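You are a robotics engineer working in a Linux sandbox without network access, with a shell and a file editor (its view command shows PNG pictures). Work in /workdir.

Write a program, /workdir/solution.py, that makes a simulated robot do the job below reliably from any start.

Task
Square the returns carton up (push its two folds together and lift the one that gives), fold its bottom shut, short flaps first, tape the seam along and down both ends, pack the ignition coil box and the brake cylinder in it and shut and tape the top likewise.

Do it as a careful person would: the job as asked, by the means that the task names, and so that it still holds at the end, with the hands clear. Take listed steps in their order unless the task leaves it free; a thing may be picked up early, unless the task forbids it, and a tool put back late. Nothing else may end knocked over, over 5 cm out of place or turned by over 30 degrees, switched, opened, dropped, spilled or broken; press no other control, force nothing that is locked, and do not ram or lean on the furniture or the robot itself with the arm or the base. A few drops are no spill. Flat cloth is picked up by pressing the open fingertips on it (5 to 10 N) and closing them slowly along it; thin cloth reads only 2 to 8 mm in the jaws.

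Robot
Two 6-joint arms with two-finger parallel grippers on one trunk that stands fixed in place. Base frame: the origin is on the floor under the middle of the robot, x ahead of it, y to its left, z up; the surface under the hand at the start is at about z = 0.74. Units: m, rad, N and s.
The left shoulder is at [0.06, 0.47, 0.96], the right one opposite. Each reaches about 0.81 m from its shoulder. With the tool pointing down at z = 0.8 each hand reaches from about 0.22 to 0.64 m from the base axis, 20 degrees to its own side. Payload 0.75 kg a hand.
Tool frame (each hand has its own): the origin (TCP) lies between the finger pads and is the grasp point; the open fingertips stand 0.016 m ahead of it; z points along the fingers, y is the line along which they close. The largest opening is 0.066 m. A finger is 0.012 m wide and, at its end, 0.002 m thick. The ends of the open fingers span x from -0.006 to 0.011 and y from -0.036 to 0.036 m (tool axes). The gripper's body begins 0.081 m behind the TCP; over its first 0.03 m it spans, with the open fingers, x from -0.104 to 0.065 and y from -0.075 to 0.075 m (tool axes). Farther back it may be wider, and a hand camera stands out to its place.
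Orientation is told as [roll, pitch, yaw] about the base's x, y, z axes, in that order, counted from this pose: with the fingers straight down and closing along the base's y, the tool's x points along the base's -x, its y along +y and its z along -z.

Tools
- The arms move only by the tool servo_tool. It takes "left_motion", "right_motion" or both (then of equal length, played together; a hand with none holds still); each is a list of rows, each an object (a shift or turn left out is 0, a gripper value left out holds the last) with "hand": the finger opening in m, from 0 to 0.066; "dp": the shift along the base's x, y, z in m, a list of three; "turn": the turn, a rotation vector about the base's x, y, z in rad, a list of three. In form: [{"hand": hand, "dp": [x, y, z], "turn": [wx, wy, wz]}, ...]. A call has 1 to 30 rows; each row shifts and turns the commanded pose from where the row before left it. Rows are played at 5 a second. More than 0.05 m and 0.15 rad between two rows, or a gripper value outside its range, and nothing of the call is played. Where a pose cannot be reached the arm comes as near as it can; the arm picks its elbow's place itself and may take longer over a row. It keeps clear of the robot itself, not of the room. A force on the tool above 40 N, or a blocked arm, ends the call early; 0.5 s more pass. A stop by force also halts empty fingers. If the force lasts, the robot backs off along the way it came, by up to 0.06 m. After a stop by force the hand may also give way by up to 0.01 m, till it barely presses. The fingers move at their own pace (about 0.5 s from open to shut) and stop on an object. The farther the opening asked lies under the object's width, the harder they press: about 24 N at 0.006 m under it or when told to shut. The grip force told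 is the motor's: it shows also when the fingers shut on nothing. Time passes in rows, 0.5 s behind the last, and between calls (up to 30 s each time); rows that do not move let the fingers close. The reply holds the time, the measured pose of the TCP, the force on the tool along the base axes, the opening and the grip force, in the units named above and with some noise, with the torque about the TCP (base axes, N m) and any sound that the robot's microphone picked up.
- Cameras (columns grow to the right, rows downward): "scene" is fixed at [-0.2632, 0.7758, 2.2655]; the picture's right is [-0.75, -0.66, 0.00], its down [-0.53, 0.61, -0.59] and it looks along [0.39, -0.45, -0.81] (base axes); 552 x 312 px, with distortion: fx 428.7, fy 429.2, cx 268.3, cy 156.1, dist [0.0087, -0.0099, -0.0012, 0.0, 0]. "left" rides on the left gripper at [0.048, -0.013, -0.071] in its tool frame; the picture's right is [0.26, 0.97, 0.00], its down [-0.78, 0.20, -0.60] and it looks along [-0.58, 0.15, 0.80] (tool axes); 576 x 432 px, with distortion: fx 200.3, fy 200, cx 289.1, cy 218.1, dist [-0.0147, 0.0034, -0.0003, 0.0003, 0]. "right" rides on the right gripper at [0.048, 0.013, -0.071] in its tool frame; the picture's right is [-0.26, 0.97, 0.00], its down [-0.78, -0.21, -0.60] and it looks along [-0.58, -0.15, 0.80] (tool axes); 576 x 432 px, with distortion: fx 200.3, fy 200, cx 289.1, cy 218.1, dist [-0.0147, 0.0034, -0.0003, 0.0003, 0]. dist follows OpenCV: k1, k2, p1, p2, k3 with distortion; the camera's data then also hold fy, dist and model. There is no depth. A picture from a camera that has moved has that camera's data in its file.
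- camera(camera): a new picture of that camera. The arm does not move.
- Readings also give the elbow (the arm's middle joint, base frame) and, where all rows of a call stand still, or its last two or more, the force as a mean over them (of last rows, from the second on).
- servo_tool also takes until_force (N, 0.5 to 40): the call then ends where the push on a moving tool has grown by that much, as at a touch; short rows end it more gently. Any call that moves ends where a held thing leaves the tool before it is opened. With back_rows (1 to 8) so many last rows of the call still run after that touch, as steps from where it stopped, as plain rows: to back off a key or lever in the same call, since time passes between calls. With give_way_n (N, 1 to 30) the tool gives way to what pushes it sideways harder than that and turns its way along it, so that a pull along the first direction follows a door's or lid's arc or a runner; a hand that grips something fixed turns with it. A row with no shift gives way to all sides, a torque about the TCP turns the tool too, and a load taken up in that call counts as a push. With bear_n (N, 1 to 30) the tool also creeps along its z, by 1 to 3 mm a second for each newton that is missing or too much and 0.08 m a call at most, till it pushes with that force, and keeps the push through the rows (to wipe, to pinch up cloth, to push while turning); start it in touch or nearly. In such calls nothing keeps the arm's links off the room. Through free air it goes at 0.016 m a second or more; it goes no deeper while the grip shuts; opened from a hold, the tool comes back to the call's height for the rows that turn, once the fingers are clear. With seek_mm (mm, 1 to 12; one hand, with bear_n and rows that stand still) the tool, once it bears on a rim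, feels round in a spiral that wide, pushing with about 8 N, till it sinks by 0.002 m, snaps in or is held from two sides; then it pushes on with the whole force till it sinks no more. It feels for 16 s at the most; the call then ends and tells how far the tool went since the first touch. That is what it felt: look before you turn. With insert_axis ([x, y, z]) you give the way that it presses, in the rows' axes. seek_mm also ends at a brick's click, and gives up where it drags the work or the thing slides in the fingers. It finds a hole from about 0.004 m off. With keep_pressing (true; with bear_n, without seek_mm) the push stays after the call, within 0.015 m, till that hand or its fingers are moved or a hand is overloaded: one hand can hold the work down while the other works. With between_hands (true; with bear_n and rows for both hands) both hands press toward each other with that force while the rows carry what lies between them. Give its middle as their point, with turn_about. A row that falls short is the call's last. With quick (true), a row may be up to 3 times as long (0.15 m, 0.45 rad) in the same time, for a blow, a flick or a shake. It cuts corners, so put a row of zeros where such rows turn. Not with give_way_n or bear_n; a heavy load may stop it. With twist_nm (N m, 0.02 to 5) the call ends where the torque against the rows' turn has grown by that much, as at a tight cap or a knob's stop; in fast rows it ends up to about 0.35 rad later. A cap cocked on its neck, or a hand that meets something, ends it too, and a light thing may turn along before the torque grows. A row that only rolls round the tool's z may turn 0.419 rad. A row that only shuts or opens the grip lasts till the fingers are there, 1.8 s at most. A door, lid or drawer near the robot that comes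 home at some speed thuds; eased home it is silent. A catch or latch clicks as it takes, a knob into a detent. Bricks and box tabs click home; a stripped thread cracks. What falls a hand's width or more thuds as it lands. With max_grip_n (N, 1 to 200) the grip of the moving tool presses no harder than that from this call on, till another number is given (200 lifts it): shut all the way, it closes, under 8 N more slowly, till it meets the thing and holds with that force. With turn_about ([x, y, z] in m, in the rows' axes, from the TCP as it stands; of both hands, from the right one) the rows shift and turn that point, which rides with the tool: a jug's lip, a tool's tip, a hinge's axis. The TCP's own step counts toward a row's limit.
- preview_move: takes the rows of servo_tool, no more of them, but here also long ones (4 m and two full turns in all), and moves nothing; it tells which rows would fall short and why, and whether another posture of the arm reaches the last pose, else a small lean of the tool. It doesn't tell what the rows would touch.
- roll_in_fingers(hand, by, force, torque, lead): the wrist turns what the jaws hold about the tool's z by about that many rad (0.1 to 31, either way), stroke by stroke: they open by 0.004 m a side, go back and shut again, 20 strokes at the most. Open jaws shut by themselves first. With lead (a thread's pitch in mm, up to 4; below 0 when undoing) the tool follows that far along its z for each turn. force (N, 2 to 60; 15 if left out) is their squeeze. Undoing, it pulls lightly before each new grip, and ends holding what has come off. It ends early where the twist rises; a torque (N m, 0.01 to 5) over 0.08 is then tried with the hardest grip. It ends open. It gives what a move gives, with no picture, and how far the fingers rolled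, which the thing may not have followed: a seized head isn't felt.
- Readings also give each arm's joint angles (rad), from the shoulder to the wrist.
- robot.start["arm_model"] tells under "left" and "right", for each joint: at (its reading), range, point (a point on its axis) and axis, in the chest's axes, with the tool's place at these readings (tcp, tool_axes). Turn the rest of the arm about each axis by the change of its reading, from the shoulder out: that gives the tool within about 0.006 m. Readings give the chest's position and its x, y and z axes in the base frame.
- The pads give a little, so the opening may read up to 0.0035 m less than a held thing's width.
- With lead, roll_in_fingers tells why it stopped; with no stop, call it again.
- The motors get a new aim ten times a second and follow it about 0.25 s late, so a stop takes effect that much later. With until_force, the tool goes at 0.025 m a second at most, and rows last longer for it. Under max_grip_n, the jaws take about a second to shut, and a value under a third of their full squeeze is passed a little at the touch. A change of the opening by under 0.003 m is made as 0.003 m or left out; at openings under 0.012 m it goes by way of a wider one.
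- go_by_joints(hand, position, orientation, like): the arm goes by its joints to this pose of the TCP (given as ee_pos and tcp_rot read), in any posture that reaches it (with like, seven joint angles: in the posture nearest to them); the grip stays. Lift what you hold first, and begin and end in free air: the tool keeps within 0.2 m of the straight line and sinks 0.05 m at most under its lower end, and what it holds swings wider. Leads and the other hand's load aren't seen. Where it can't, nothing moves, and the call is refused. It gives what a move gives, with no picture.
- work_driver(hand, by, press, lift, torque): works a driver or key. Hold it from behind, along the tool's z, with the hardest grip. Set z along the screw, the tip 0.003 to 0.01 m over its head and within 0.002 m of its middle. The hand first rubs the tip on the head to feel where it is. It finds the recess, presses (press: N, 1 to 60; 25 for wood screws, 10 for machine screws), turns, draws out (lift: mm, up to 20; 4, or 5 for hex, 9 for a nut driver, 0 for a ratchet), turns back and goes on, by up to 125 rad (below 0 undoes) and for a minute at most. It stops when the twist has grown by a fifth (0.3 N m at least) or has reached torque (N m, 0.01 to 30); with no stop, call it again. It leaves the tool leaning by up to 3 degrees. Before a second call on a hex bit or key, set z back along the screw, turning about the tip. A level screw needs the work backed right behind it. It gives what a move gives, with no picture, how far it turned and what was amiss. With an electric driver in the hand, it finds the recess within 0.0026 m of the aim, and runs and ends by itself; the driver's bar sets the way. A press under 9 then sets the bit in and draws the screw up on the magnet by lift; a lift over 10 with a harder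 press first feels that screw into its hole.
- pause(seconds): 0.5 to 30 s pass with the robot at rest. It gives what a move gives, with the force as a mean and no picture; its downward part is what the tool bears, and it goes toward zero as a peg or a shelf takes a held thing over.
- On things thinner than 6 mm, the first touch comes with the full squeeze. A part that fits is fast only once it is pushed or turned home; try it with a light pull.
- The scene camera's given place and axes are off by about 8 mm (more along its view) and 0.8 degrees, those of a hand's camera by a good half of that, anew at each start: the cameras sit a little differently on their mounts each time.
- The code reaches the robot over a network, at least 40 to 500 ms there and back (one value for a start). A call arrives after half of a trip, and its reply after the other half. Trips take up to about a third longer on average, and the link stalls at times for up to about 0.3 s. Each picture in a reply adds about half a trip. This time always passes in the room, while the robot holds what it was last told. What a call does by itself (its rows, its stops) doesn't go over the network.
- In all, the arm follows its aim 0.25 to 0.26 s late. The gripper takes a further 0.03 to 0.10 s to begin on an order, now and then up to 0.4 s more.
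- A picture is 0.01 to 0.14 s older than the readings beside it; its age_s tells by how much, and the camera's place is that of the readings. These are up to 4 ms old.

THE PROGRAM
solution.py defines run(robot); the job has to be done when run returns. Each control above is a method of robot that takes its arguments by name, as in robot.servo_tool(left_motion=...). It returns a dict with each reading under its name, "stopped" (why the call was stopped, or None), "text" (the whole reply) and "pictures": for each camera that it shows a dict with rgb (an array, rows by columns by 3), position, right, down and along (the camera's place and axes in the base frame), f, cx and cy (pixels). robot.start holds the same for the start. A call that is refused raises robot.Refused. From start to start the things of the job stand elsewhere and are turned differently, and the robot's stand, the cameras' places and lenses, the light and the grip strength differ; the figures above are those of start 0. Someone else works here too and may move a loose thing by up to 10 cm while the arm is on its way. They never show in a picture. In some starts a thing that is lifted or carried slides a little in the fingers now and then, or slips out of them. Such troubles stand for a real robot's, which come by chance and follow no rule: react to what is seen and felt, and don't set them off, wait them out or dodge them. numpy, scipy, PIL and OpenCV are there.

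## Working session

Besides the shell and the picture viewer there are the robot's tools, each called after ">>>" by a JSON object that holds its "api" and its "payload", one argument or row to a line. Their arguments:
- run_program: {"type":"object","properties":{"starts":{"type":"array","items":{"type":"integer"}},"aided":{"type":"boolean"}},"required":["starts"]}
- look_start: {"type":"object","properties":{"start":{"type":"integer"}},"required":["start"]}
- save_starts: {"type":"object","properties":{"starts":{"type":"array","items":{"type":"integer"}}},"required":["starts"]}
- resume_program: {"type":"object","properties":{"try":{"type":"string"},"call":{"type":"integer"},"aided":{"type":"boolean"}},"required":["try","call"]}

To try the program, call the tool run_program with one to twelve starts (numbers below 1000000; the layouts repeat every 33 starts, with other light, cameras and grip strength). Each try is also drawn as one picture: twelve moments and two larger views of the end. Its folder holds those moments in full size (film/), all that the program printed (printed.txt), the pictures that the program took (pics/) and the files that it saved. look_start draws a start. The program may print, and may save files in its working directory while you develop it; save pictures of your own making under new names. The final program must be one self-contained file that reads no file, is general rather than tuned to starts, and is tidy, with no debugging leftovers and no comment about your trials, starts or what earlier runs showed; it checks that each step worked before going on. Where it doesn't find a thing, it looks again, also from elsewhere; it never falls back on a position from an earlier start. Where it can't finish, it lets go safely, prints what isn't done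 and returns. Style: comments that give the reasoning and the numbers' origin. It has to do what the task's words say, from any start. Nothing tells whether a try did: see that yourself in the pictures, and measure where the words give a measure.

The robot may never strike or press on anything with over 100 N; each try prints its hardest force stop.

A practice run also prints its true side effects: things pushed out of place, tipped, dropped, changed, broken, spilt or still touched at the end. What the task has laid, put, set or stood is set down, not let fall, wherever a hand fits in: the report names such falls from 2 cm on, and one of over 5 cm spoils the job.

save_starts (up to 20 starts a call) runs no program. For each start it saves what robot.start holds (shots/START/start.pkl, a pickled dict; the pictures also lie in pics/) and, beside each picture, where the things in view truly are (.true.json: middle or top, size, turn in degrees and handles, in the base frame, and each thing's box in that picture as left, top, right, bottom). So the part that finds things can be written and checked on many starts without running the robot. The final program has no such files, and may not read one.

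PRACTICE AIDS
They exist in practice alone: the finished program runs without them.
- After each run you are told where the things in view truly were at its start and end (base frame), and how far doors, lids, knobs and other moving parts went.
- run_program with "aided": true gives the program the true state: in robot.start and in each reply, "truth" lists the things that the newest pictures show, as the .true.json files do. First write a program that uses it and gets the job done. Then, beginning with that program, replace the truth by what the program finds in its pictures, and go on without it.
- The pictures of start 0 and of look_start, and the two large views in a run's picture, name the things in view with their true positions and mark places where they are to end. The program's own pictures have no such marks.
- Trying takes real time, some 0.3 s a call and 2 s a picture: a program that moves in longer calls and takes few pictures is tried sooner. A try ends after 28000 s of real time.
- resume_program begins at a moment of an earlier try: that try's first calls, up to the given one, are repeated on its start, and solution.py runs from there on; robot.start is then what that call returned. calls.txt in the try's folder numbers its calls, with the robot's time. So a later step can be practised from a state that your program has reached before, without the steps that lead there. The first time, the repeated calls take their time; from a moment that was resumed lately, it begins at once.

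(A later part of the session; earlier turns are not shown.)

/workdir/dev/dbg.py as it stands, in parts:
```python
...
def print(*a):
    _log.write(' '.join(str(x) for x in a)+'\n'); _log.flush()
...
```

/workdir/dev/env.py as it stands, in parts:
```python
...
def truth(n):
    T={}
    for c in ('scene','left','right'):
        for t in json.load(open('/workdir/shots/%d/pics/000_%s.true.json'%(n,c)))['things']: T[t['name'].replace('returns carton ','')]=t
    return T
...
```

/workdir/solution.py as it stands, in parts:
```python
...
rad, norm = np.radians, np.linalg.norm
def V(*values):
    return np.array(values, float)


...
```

View /workdir/view/a.png

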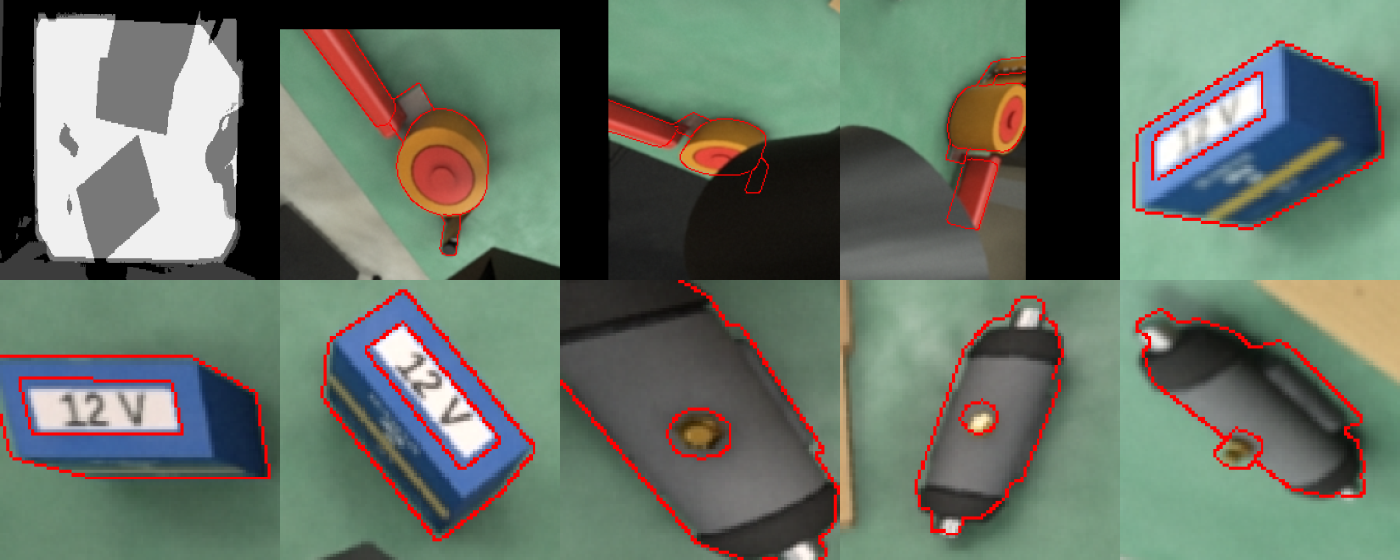

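```bash
cd /workdir/dev; grep -n -i -A14 "spread" ../runs/035_start0/solution.py | tail -40; python3 - <<'E'
from env import *
for n in range(33):
    T=truth(n); o='%2d'%n
    for k in ('ignition coil box','brake cylinder'):
        if k in T:
            t=T[k]; d=V(*t['centre'][:2])-V(.06,.47); o+=' | %.2f %.2f yaw%4d  r%.2f rel%3d'%(*t['centre'][:2],(t['yaw']+90)%180-90,norm(d),(t['yaw']-np.degrees(math.atan2(d[1],d[0]))+90)%180-90)
        else: o+=' | ?'+' '*29
    t=T.get('carton leaflet'); o+=' | L %.2f %.2f %3d'%(*t['centre'][:2],t['yaw']+90) if t else ' | L ?'
    t=T.get('red tape gun'); o+=' | G %.2f %.2f %3d'%(*t['handles'][0][:2],t['yaw']) if t else ' | G ?'
    print(o)
E
```

```text
 0 | 0.46 0.37 yaw  14  r0.41 rel 27 | 0.41 0.24 yaw  80  r0.42 rel-67 | L 0.68 -0.15   0 | G ?
 1 | 0.54 0.19 yaw  61  r0.56 rel-88 | 0.34 0.19 yaw   5  r0.40 rel 50 | L 0.69 -0.19  -8 | G ?
 2 | 0.50 0.16 yaw -40  r0.54 rel -4 | 0.63 0.21 yaw -34  r0.62 rel -9 | L 0.65 -0.24  13 | G ?
 3 | 0.70 0.19 yaw  50  r0.70 rel 73 | 0.32 0.13 yaw   8  r0.42 rel 60 | L 0.73 -0.27   1 | G ?
 4 | 0.61 0.24 yaw -60  r0.59 rel-37 | 0.38 0.16 yaw   0  r0.44 rel 44 | L ? | G ?
 5 | 0.55 0.15 yaw -76  r0.59 rel-43 | 0.30 0.09 yaw -83  r0.45 rel-24 | L 0.69 -0.25   0 | G ?
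 6 | 0.59 0.38 yaw  70  r0.54 rel 79 | 0.42 0.37 yaw  -3  r0.37 rel 12 | L 0.62 -0.20 -11 | G ?
 7 | 0.47 0.19 yaw -48  r0.50 rel-14 | 0.34 0.28 yaw -71  r0.34 rel-37 | L ? | G ?
 8 | 0.30 0.20 yaw  62  r0.36 rel-70 | 0.48 0.15 yaw  57  r0.53 rel-85 | L 0.72 -0.27  -8 | G ?
 9 | 0.69 0.22 yaw  -6  r0.68 rel 15 | 0.52 0.17 yaw  24  r0.55 rel 57 | L 0.72 -0.20   2 | G ?
10 | 0.50 0.33 yaw -15  r0.46 rel  2 | 0.38 0.30 yaw  51  r0.36 rel 79 | L 0.65 -0.02   3 | G ?
11 | 0.59 0.18 yaw -85  r0.60 rel-56 | 0.44 0.32 yaw  24  r0.41 rel 45 | L ? | G ?
12 | 0.31 0.23 yaw -43  r0.35 rel  0 | 0.45 0.19 yaw  50  r0.48 rel 85 | L 0.65 -0.08   1 | G ?
13 | 0.42 0.24 yaw  -5  r0.43 rel 27 | 0.29 0.20 yaw -78  r0.36 rel-27 | L 0.60 -0.10  18 | G ?
14 | 0.63 0.16 yaw  44  r0.65 rel 72 | 0.50 0.23 yaw  86  r0.50 rel-64 | L ? | G ?
15 | 0.72 0.23 yaw  -3  r0.70 rel 16 | 0.30 0.09 yaw -58  r0.45 rel  0 | L 0.76 -0.29  17 | G ?
16 | 0.55 0.17 yaw -19  r0.58 rel 12 | 0.44 0.29 yaw  60  r0.42 rel 85 | L 0.57 -0.28  -7 | G ?
17 | 0.67 0.22 yaw -11  r0.65 rel 11 | 0.43 0.23 yaw -71  r0.44 rel-37 | L ? | G ?
18 | 0.59 0.28 yaw -81  r0.56 rel-61 | 0.42 0.36 yaw -19  r0.38 rel -1 | L 0.73 -0.07  -3 | G ?
19 | 0.45 0.27 yaw -69  r0.43 rel-41 | 0.29 0.21 yaw  88  r0.35 rel-43 | L 0.63 -0.20   0 | G ?
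20 | 0.49 0.19 yaw  36  r0.51 rel 68 | 0.32 0.20 yaw   8  r0.38 rel 53 | L 0.69 -0.22 -15 | G ?
21 | 0.50 0.19 yaw   6  r0.53 rel 38 | 0.46 0.09 yaw -35  r0.55 rel  8 | L 0.66 -0.17   7 | G ?
22 | 0.63 0.23 yaw -58  r0.62 rel-35 | 0.45 0.28 yaw -35  r0.44 rel -9 | L ? | G ?
23 | 0.73 0.25 yaw  86  r0.70 rel-75 | 0.35 0.28 yaw -21  r0.35 rel 12 | L 0.74 -0.21  -2 | G ?
24 | 0.34 0.41 yaw  14  r0.28 rel 27 | 0.31 0.29 yaw -66  r0.31 rel-29 | L 0.66 0.01 -11 | G ?
25 | 0.55 0.21 yaw  55  r0.55 rel 83 | 0.45 0.14 yaw -77  r0.51 rel-36 | L 0.67 -0.31 -11 | G ?
26 | 0.39 0.26 yaw   1  r0.39 rel 33 | 0.59 0.15 yaw -88  r0.61 rel-57 | L 0.63 -0.30   0 | G ?
27 | 0.72 0.27 yaw  83  r0.69 rel-79 | 0.58 0.18 yaw  79  r0.60 rel-72 | L 0.62 -0.10   5 | G ?
28 | 0.62 0.21 yaw -32  r0.61 rel -7 | 0.38 0.22 yaw -76  r0.41 rel-37 | L ? | G ?
29 | 0.59 0.24 yaw  -8  r0.58 rel 15 | 0.37 0.19 yaw  59  r0.42 rel-79 | L ? | G ?
30 | 0.55 0.15 yaw -67  r0.58 rel-34 | 0.34 0.14 yaw -44  r0.44 rel  6 | L 0.63 -0.30   0 | G ?
31 | 0.54 0.14 yaw  80  r0.59 rel-65 | 0.42 0.16 yaw -81  r0.48 rel-40 | L ? | G ?
32 | 0.43 0.14 yaw -17  r0.50 rel 25 | 0.63 0.19 yaw  64  r0.64 rel-89 | L 0.66 -0.21   2 | G ?
```

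```bash
cd /workdir/dev; tail -32 ../runs/035_start0/solution.py | cut -c1-240; head -14 ../runs/035_start0/log.txt | cut -c1-230
```

```text
        global c,Rb
        c=np.array(b.T['inside']['top'])+V(0,0,.003); Rb=Rz(d(b.T['inside']['yaw']+90))
    box()
    def RT(h,e): return Rb@frame(V(0,-SIDE[h]*np.cos(d(e)),-np.sin(d(e))),x=Z)
    def at(h,s,a,r,y=0,e=55,off=.004,lead=0):
        a=d(a); R=RT(h,e)
        tip=c+Rb@V(s*(.087-r*np.sin(a)+off*np.cos(a)-lead),y,.004+r*np.cos(a)+off*np.sin(a))
        return tip-R[:,2]*TIP,R
    def pr(): print('      ',b.box()[:40])
    b.play({h:b.jpath(h,*at(h,-SIDE[h],12,.13)) for h in SIDE},hand={L:0,Rr:0})
    b.both(at(L,-1,22,.07),at(Rr,1,22,.07))
    for a in [0,-20,-40,-60,-75,-85]:
        b.both(at(L,-1,a,.06,off=-.004),at(Rr,1,a,.06,off=-.004),step=.008); pr()
    robot.pause(seconds=4)
    b.both(at(L,-1,-30,.06),at(Rr,1,-30,.06),step=.01)
    b.both(at(L,-1,-20,.15),at(Rr,1,-20,.15)); pr()
    b.cam('scene'); box()
    b.line(Rr,*at(Rr,1,-55,.14,-.03,40))
    R=Rb@Rx(d(-25))@Ry(d(-18))@R0
    def hold(z): return c+Rb@V(-.01,-.058,z)-R@V(0,-.034,.016),R
    b.joint(L,*hold(.12),hand={L:.066})
    for z in (.05,.02,.005,-.005,-.012): b.line(L,*hold(z),step=.01)
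    pr(); b.cam('scene'); b.cam('left')
    b.line(Rr,*at(Rr,1,-70,.11,-.03,40))
    b.line(Rr,*at(Rr,1,-65,.07,-.03,40))
    for a in [-40,-20,0,15,30,45,58]:
        b.line(Rr,*at(Rr,1,a,.07,-.03,40),step=.008); pr()
    b.cam('scene')
    b.by(L,(-.03,.03,.12)); pr()
    for a in [70,80,90,97]:
        b.line(Rr,*at(Rr,1,a,.06,-.05,40),step=.008); pr()
    b.cam('scene')
t167 l [0.277 0.023 1.077] e[2 2 8] F[-4  7 -4] w0.000 r [ 0.404 -0.002  1.075] e[1 1 6] F[-9 -8 -5] w0.000 L[0.344, 0.129, 0.876] 89.2 b:l73,r70.4,f0,b-0.9 t:l0,r-0,f1.6,b0
t168 l [0.277 0.021 1.023] e[ 2  1 15] F[0 0 3] w0.000 r [ 0.406 -0.002  1.011] e[3 1 4] F[6 6 3] w0.000 L[0.344, 0.129, 0.876] 89.2 b:l73,r70.4,f0,b-0.9 t:l0,r-0,f1.6,b0
t169 l [0.263 0.021 1.007] e[7 0 6] F[ 7 -8  3] w0.000 r [ 0.419 -0.002  1.008] e[-2  2  7] F[-9 -8 -2] w0.000 L[0.343, 0.13, 0.876] 89.3 b:l73,r70.4,f-2.8,b-2 t:l0,r-0,f1.6,b0
       [0.253, 0.012, 0.876] yaw -92 tilt 90 L[
t170 l [0.248 0.024 1.006] e[12  2  7] F[ 8 -9  2] w0.000 r [0.431 0.004 1.007] e[-11   8   8] F[-11  -8  -1] w0.000 L[0.337, 0.134, 0.876] 87.4 b:l72.9,r70.3,f-11.6,b-10.1 t:l0,r-0,f1.5,b-0
       [0.252, 0.015, 0.876] yaw -89 tilt 90 L[
t172 l [0.23  0.024 1.001] e[13  2 11] F[ 7 -8  5] w0.000 r [0.45  0.005 1.002] e[-12   9  13] F[-12  -8   2] w0.000 L[0.337, 0.135, 0.876] 86.8 b:l72.9,r70.3,f-24.4,b-22.2 t:l0,r-0,f1.5,b-0.1
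       [0.253, 0.016, 0.876] yaw -89 tilt 90 L[
t173 l [0.22  0.025 0.99 ] e[18  2 16] F[ 9 -7  6] w0.000 r [0.461 0.007 0.988] e[-15  12  13] F[-13  -8   3] w0.000 L[0.338, 0.135, 0.876] 86.8 b:l72.9,r70.3,f-34.4,b-34.8 t:l0,r-0,f1.2,b0.3
       [0.253, 0.016, 0.876] yaw -89 tilt 90 L[
t174 l [0.211 0.025 0.98 ] e[16  2 20] F[ 5 -3  8] w0.000 r [0.468 0.008 0.977] e[-14  13  17] F[-9 -5  5] w0.000 L[0.338, 0.135, 0.876] 86.8 b:l72.9,r70.3,f-48,b-46.6 t:l0,r-0,f1.1,b0.4
       [0.254, 0.016, 0.876] yaw -89 tilt 90 L[
t175 l [0.207 0.024 0.973] e[14  1 23] F[4 0 9] w0.000 r [0.474 0.008 0.97 ] e[-11  13  20] F[0 2 9] w0.000 L[0.338, 0.135, 0.876] 86.8 b:l72.9,r70.3,f-56.4,b-55.6 t:l0,r-0,f1.1,b0.4
       [0.254, 0.016, 0.876] yaw -89 tilt 90 L[
```

```bash
cd /workdir/runs; for r in 078 079 080 082 083; do echo "== $r"; sed -n '/^def main/,/^STATE/p' ${r}_start0/solution.py | grep -v ^STATE | cut -c1-420; done; grep -v "^==" 079_start0/log.txt | cut -c1-170 | head -48
```

```text
== 078
def main(s):
    s.travel(LEFT,PARK[LEFT],0)
    s.take_gun(); s.tell([RIGHT]); s.see_grasp(); s.guntell('lifted'); s.mark('lifted')
    for tilt,z in ((40,1.08),(50,1.12),(60,1.17),(70,1.22)):
        s.to({RIGHT:(V(.5,-.58,z),about(Y,-tilt)@DOWN)},.015); s.hold([RIGHT],5); s.tell([RIGHT]); s.see_grasp(); s.guntell(tilt); LOG(s.joints(RIGHT))
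    s.to({RIGHT:(V(.45,-.5,1.15),about(Y,-45)@DOWN)},.015); s.see_grasp(); s.guntell()
    s.mark('gun')
    s.to({RIGHT:(V(.42,-.5,1.1),about(X,50)@about(Y,-45)@DOWN)},.015); s.see_grasp(); s.guntell()
    s.to({RIGHT:(V(.42,-.4,1.15),about(X,-15)@about(Y,-45)@DOWN)},.015); s.see_grasp(); s.guntell()

== 079
def main(s):
    s.set_grasp(V(43.6,0,-.007,0,0))
    s.to({RIGHT:s.gun_at(-.075,.10,72)},.02,free=True); s.settle([RIGHT]); s.see_grasp(); s.guntell()
    tg=chain(chain(s.pose(RIGHT),held(s.grasp)),(V(.131,.027,0),np.eye(3)))[0]
    s.set_grasp(s.grasp)
    for az in (80,140): s.dump(s.look(LEFT,tg,az,20,.25))
    s.hold_flaps(); s.tell([LEFT]); s.picture('scene')
    s.roll(-.075,.03,72,step=.015); s.roll(-.075,.014,72,(0,-9)); s.roll(-.12,.014,72,(0,-9)); s.roll(-.139,.01,72); s.roll(-.139,-.014,72); s.roll(-.16,.0,72); s.roll(-.17,.08,72,step=.015)
    s.by({LEFT:V(0,.03,.07)},.01,free=True); s.picture('scene'); s.tell(); s.mark('tacked')
    s.anchor(); s.tell([LEFT]); s.picture('scene')
    s.roll(.10,.06,80,step=.02); s.roll(.16,.04,88,step=.015); s.roll(.16,-.04,95,step=.015); s.picture('scene'); s.mark('wall')
    for f,sw in ((3,0),(6,0),(6,3),(6,6),(9,6),(9,9)): s.roll(.136,-.04,95,(-f,0),sw)

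== 080
def main(s):
    s.carton.state[:4]=(.3265,-.173,.876,10)
    s.roll(.138,-.04,95,(-3,0),2); s.roll(.136,-.04,95,(-6,0),8); s.roll(.136,-.022,94,(-6,2),8); s.roll(.136,-.005,92,(-6,2),8)
    s.roll(.136,-.002,88,(-3,2),2); s.roll(.133,.01,85,(-3,0),2); s.roll(.122,.015,80,(-3,-5),2); s.roll(.10,.014,76,(-3,-9),3)
    s.roll(.03,.014,70,(-3,-9),3); s.roll(-.04,.014,62,(-3,-9),4); s.roll(-.09,.014,48,(-3,-8),6); s.roll(-.118,.014,38,(-3,-6),7)
    s.roll(-.13,.012,36,(-3,-2),2); s.roll(-.137,.003,35,(0,-3),0); s.roll(-.136,-.012,35,(5,-3),-3); s.roll(-.136,-.03,35,(7,-3),-4); s.roll(-.136,-.05,35,(7,-3),-4)
    s.roll(-.136,-.05,50,(6,0),-4); s.roll(-.138,-.05,62,(6,0),-4); s.roll(-.19,-.04,62); s.roll(-.22,.08,70,step=.02)
    s.by({LEFT:V(-.01,.01,.06)},.01,free=True); s.tell(); s.mark('taped')
    s.dump(s.look(LEFT,s.top()[0],100,45,.3)); s.dump(s.look(LEFT,s.top()[0],150,70,.3)); s.picture('scene')

== 082
def main(s):
    s.carton.state[:4]=(.3265,-.173,.876,10)
    for a in [(.138,-.04,95,(-3,0),2),(.136,-.04,95,(-6,0),8),(.136,-.022,94,(-6,2),8),(.136,-.005,92,(-6,2),8),(.136,-.002,88,(-3,2),2),(.133,.01,85,(-3,0),2),(.122,.017,80,(-3,-2),2),(.10,.014,76,(-3,-9),4),(.03,.014,70,(-3,-9),5),(-.04,.014,62,(-3,-9),6),(-.09,.014,48,(-3,-8),6),(-.114,.014,38,(-3,-6),7)]:
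        s.roll(*a)
    s.mark('edge')
    for a in [(-.116,.014,37,(-2,-2),2),(-.118,.014,36,(-2,-2),-4),(-.128,.013,35,(-1,-3),-5),(-.136,.006,35,(2,-3),-5),(-.137,-.004,35,(5,-2),-5),(-.137,-.008,35,(10,-2),-6),(-.137,-.025,35,(10,-3),-6),(-.137,-.05,35,(10,-3),-6),(-.14,-.05,35,(0,0),-6),(-.19,-.04,40,(0,0),-5),(-.21,.04,55,(0,0),-5),(-.21,.08,65,(0,0),-3)]:
        s.roll(*a)
    s.mark('taped')
    s.travel(LEFT,PARK[LEFT],0)
    s.put_gun_back()
    s.dump(s.look(RIGHT,s.top()[0]-Y*.12-Z*.03,-90,30,.25)); s.dump(s.look(LEFT,s.top()[0]+Y*.12-Z*.03,90,30,.25)); s.mark('back')

== 083
def main(s):
    for a in [(-.119,.014,38,(-3,-6),7),(-.12,.015,37,(-2,-1),1),(-.136,.018,36,(-1,0),0),(-.146,.006,35,(0,0),0),(-.143,-.011,35,(0,0),0),(-.137,-.011,35,(5,0),0),(-.137,-.011,35,(8,0),-3),(-.137,-.011,35,(10,0),-6),(-.137,-.03,35,(10,-3),-6),(-.137,-.05,35,(10,-3),-6),(-.137,-.05,48,(9,0),-6),(-.137,-.05,58,(8,0),-6),(-.139,-.058,62,(6,0),-6),(-.15,-.05,60,(0,0),-5),(-.19,-.02,60,(0,0),-5),(-.21,.08,65,(0,0),-3)]:
        s.roll(*a)
    s.press({LEFT:-2*Z}); s.by({LEFT:.05*Z},.01,free=True)
    s.mark('taped')
    s.travel(LEFT,PARK[LEFT],0)
    s.put_gun_back()
    s.dump(s.look(RIGHT,s.top()[0]-Y*.12-Z*.03,-90,40,.22)); s.dump(s.look(LEFT,s.top()[0]+Y*.12-Z*.03,90,40,.22)); s.mark('back')

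   gun  pivot 43.7 swing 0.3 at 1,1,-10 w21.8 | roller 2,-73,102 th 72 lat 0
#239 t481  L(322,-126,946) e0,1,2 F0,2,19 w65 l(309,-61,876) W90 b:l94,r93,f90,b90 t:l0,r0,f0,b2
#241 t483 roll -0.075 0.03 72 (0, 0) 0 R(345,-297,1185) e2,0,-4 F6,4,2 w22 l(309,-61,876) W90 b:l94,r93,f90,b90 t:l0,f-1
   gun  pivot 43.7 swing -0.6 at 1,1,-9 w21.8 | roller 2,-80,27 th 73 lat 0
  NOTE #242 ['heard: rip']
#242 t484 roll -0.075 0.014 72 (0, -9) 0 R(343,-298,1173) e0,-2,0 F1,1,11 w22 l(309,-61,876) W90 b:l94,r94,f90,b90 t:l0,f-1
   gun  pivot 43.7 swing -0.6 at 1,1,-9 w21.8 | roller 2,-77,15 th 72 lat -0
  NOTE #243 ['heard: rip']
#243 t487 roll -0.12 0.014 72 (0, -9) 0 R(348,-340,1170) e-2,1,-3 F-1,2,2 w22 l(309,-61,876) W90 b:l94,r94,f90,b90 t:l0,f-1
   gun  pivot 42.4 swing 1.2 at 1,1,-9 w21.8 | roller 3,-106,15 th 69 lat -1
#244 t488 roll -0.139 0.01 72 (0, 0) 0 R(353,-361,1167) e0,-1,-2 F2,2,-2 w22 l(309,-61,876) W90 b:l94,r94,f90,b90 t:l0,f-1
   gun  pivot 42.6 swing -0.4 at 1,0,-9 w21.8 | roller 4,-143,9 th 73 lat -1
#245 t490 roll -0.139 -0.014 72 (0, 0) 0 R(355,-362,1143) e2,-2,-2 F5,1,1 w22 l(309,-61,876) W90 b:l94,r94,f90,b90 t:l0,f-1
   gun  pivot 42.7 swing -0.2 at 0,1,-8 w21.8 | roller 5,-144,-16 th 73 lat -1
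#246 t492 roll -0.16 0 72 (0, 0) 0 R(357,-382,1155) e0,-2,-4 F-4,1,-9 w22 l(309,-61,876) W90 b:l94,r94,f90,b90 t:l0,f-1
   gun  pivot 42.9 swing 0.2 at 0,1,-8 w21.8 | roller 2,-162,-4 th 72 lat -0
#247 t493 roll -0.17 0.08 72 (0, 0) 0 R(359,-392,1234) e0,-2,-4 F-3,1,-10 w22 l(309,-61,876) W90 b:l94,r94,f90,b90 t:l0,f-1
   gun  pivot 42.4 swing -0.1 at 1,1,-8 w21.8 | roller 4,-175,76 th 73 lat -1
  NOTE #248 ['heard: snap']
#249 t496  l(305,-53,876) W90 b:l94,r94,f90,b90 t:l0,f0
#253 t506  L(252,-139,949) e3,-2,7 F0,-5,27 w0 l(305,-53,876) W90 b:l94,r94,f90,b90 t:l0,f0
#255 t510 roll 0.1 0.06 80 (0, 0) 0 R(306,-93,1218) e-2,-1,-4 F-2,-9,-11 w22 l(305,-53,876) W90 b:l94,r94,f90,b90 t:l0
   gun  pivot 43.3 swing -0.6 at 1,1,-11 w21.8 | roller 1,97,57 th 80 lat 0
#256 t512 roll 0.16 0.04 88 (0, 0) 0 R(289,0,1198) e-4,0,-3 F-3,-14,-13 w22 l(305,-53,876) W90 b:l94,r94,f90,b90 t:l0
   gun  pivot 42.7 swing -0.1 at 1,2,-11 w21.8 | roller 1,161,38 th 87 lat -0
#257 t514 roll 0.16 -0.04 95 (0, 0) 0 R(287,27,1115) e-1,-1,-2 F0,2,0 w22 l(305,-53,876) W90 b:l94,r94,f90,b90 t:l0
   gun  pivot 43.3 swing -0.2 at 2,1,-11 w21.8 | roller 2,161,-40 th 94 lat 0
#260 t517 roll 0.136 -0.04 95 (-3, 0) 0 R(290,5,1112) e-2,0,-4 F1,13,-2 w22 l(305,-53,876) W90 b:l94,r94,f90,b90 t:l0
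   gun  pivot 43.2 swing 0.7 at 1,1,-12 w21.8 | roller 2,144,-45 th 93 lat 0
#261 t518 roll 0.136 -0.04 95 (-6, 0) 0 R(291,3,1112) e-1,-1,-5 F2,14,-1 w22 l(305,-53,876) W90 b:l94,r94,f90,b90 t:l0
   gun  pivot 43.0 swing 1.5 at 1,1,-11 w21.8 | roller 2,145,-45 th 92 lat 0
#262 t519 roll 0.136 -0.04 95 (-6, 0) 3 R(290,3,1111) e-2,-2,-5 F-2,-11,-10 w22 l(305,-53,876) W90 b:l94,r94,f90,b90 t:l0
   gun  pivot 42.9 swing 4.5 at 1,2,-12 w22.4 | roller 1,145,-47 th 92 lat 0
  NOTE #263 ['heard: rip']
#263 t520 roll 0.136 -0.04 95 (-6, 0) 6 R(288,4,1112) e-4,0,-4 F-2,-10,-10 w23 l(305,-53,876) W90 b:l94,r94,f90,b90 t:l0
   gun  pivot 42.8 swing 5.8 at -1,2,-12 w23.1 | roller 1,145,-46 th 92 lat -0
#264 t521 roll 0.136 -0.04 95 (-9, 0) 6 R(288,3,1112) e-4,-1,-4 F-3,-6,-9 w23 l(304,-53,876) W90 b:l94,r94,f90,b90 t:l0
   gun  pivot 42.7 swing 6.5 at 1,2,-11 w23.1 | roller 0,146,-46 th 92 lat -0
#265 t522 roll 0.136 -0.04 95 (-9, 0) 9 R(289,2,1111) e-3,-2,-5 F-2,-10,-12 w25 l(304,-53,876) W90 b:l94,r94,f90,b90 t:l0
   gun  pivot 45.5 swing 9.5 at 0,3,-12 w24.8 | roller -10,146,-48 th 91 lat 2
```

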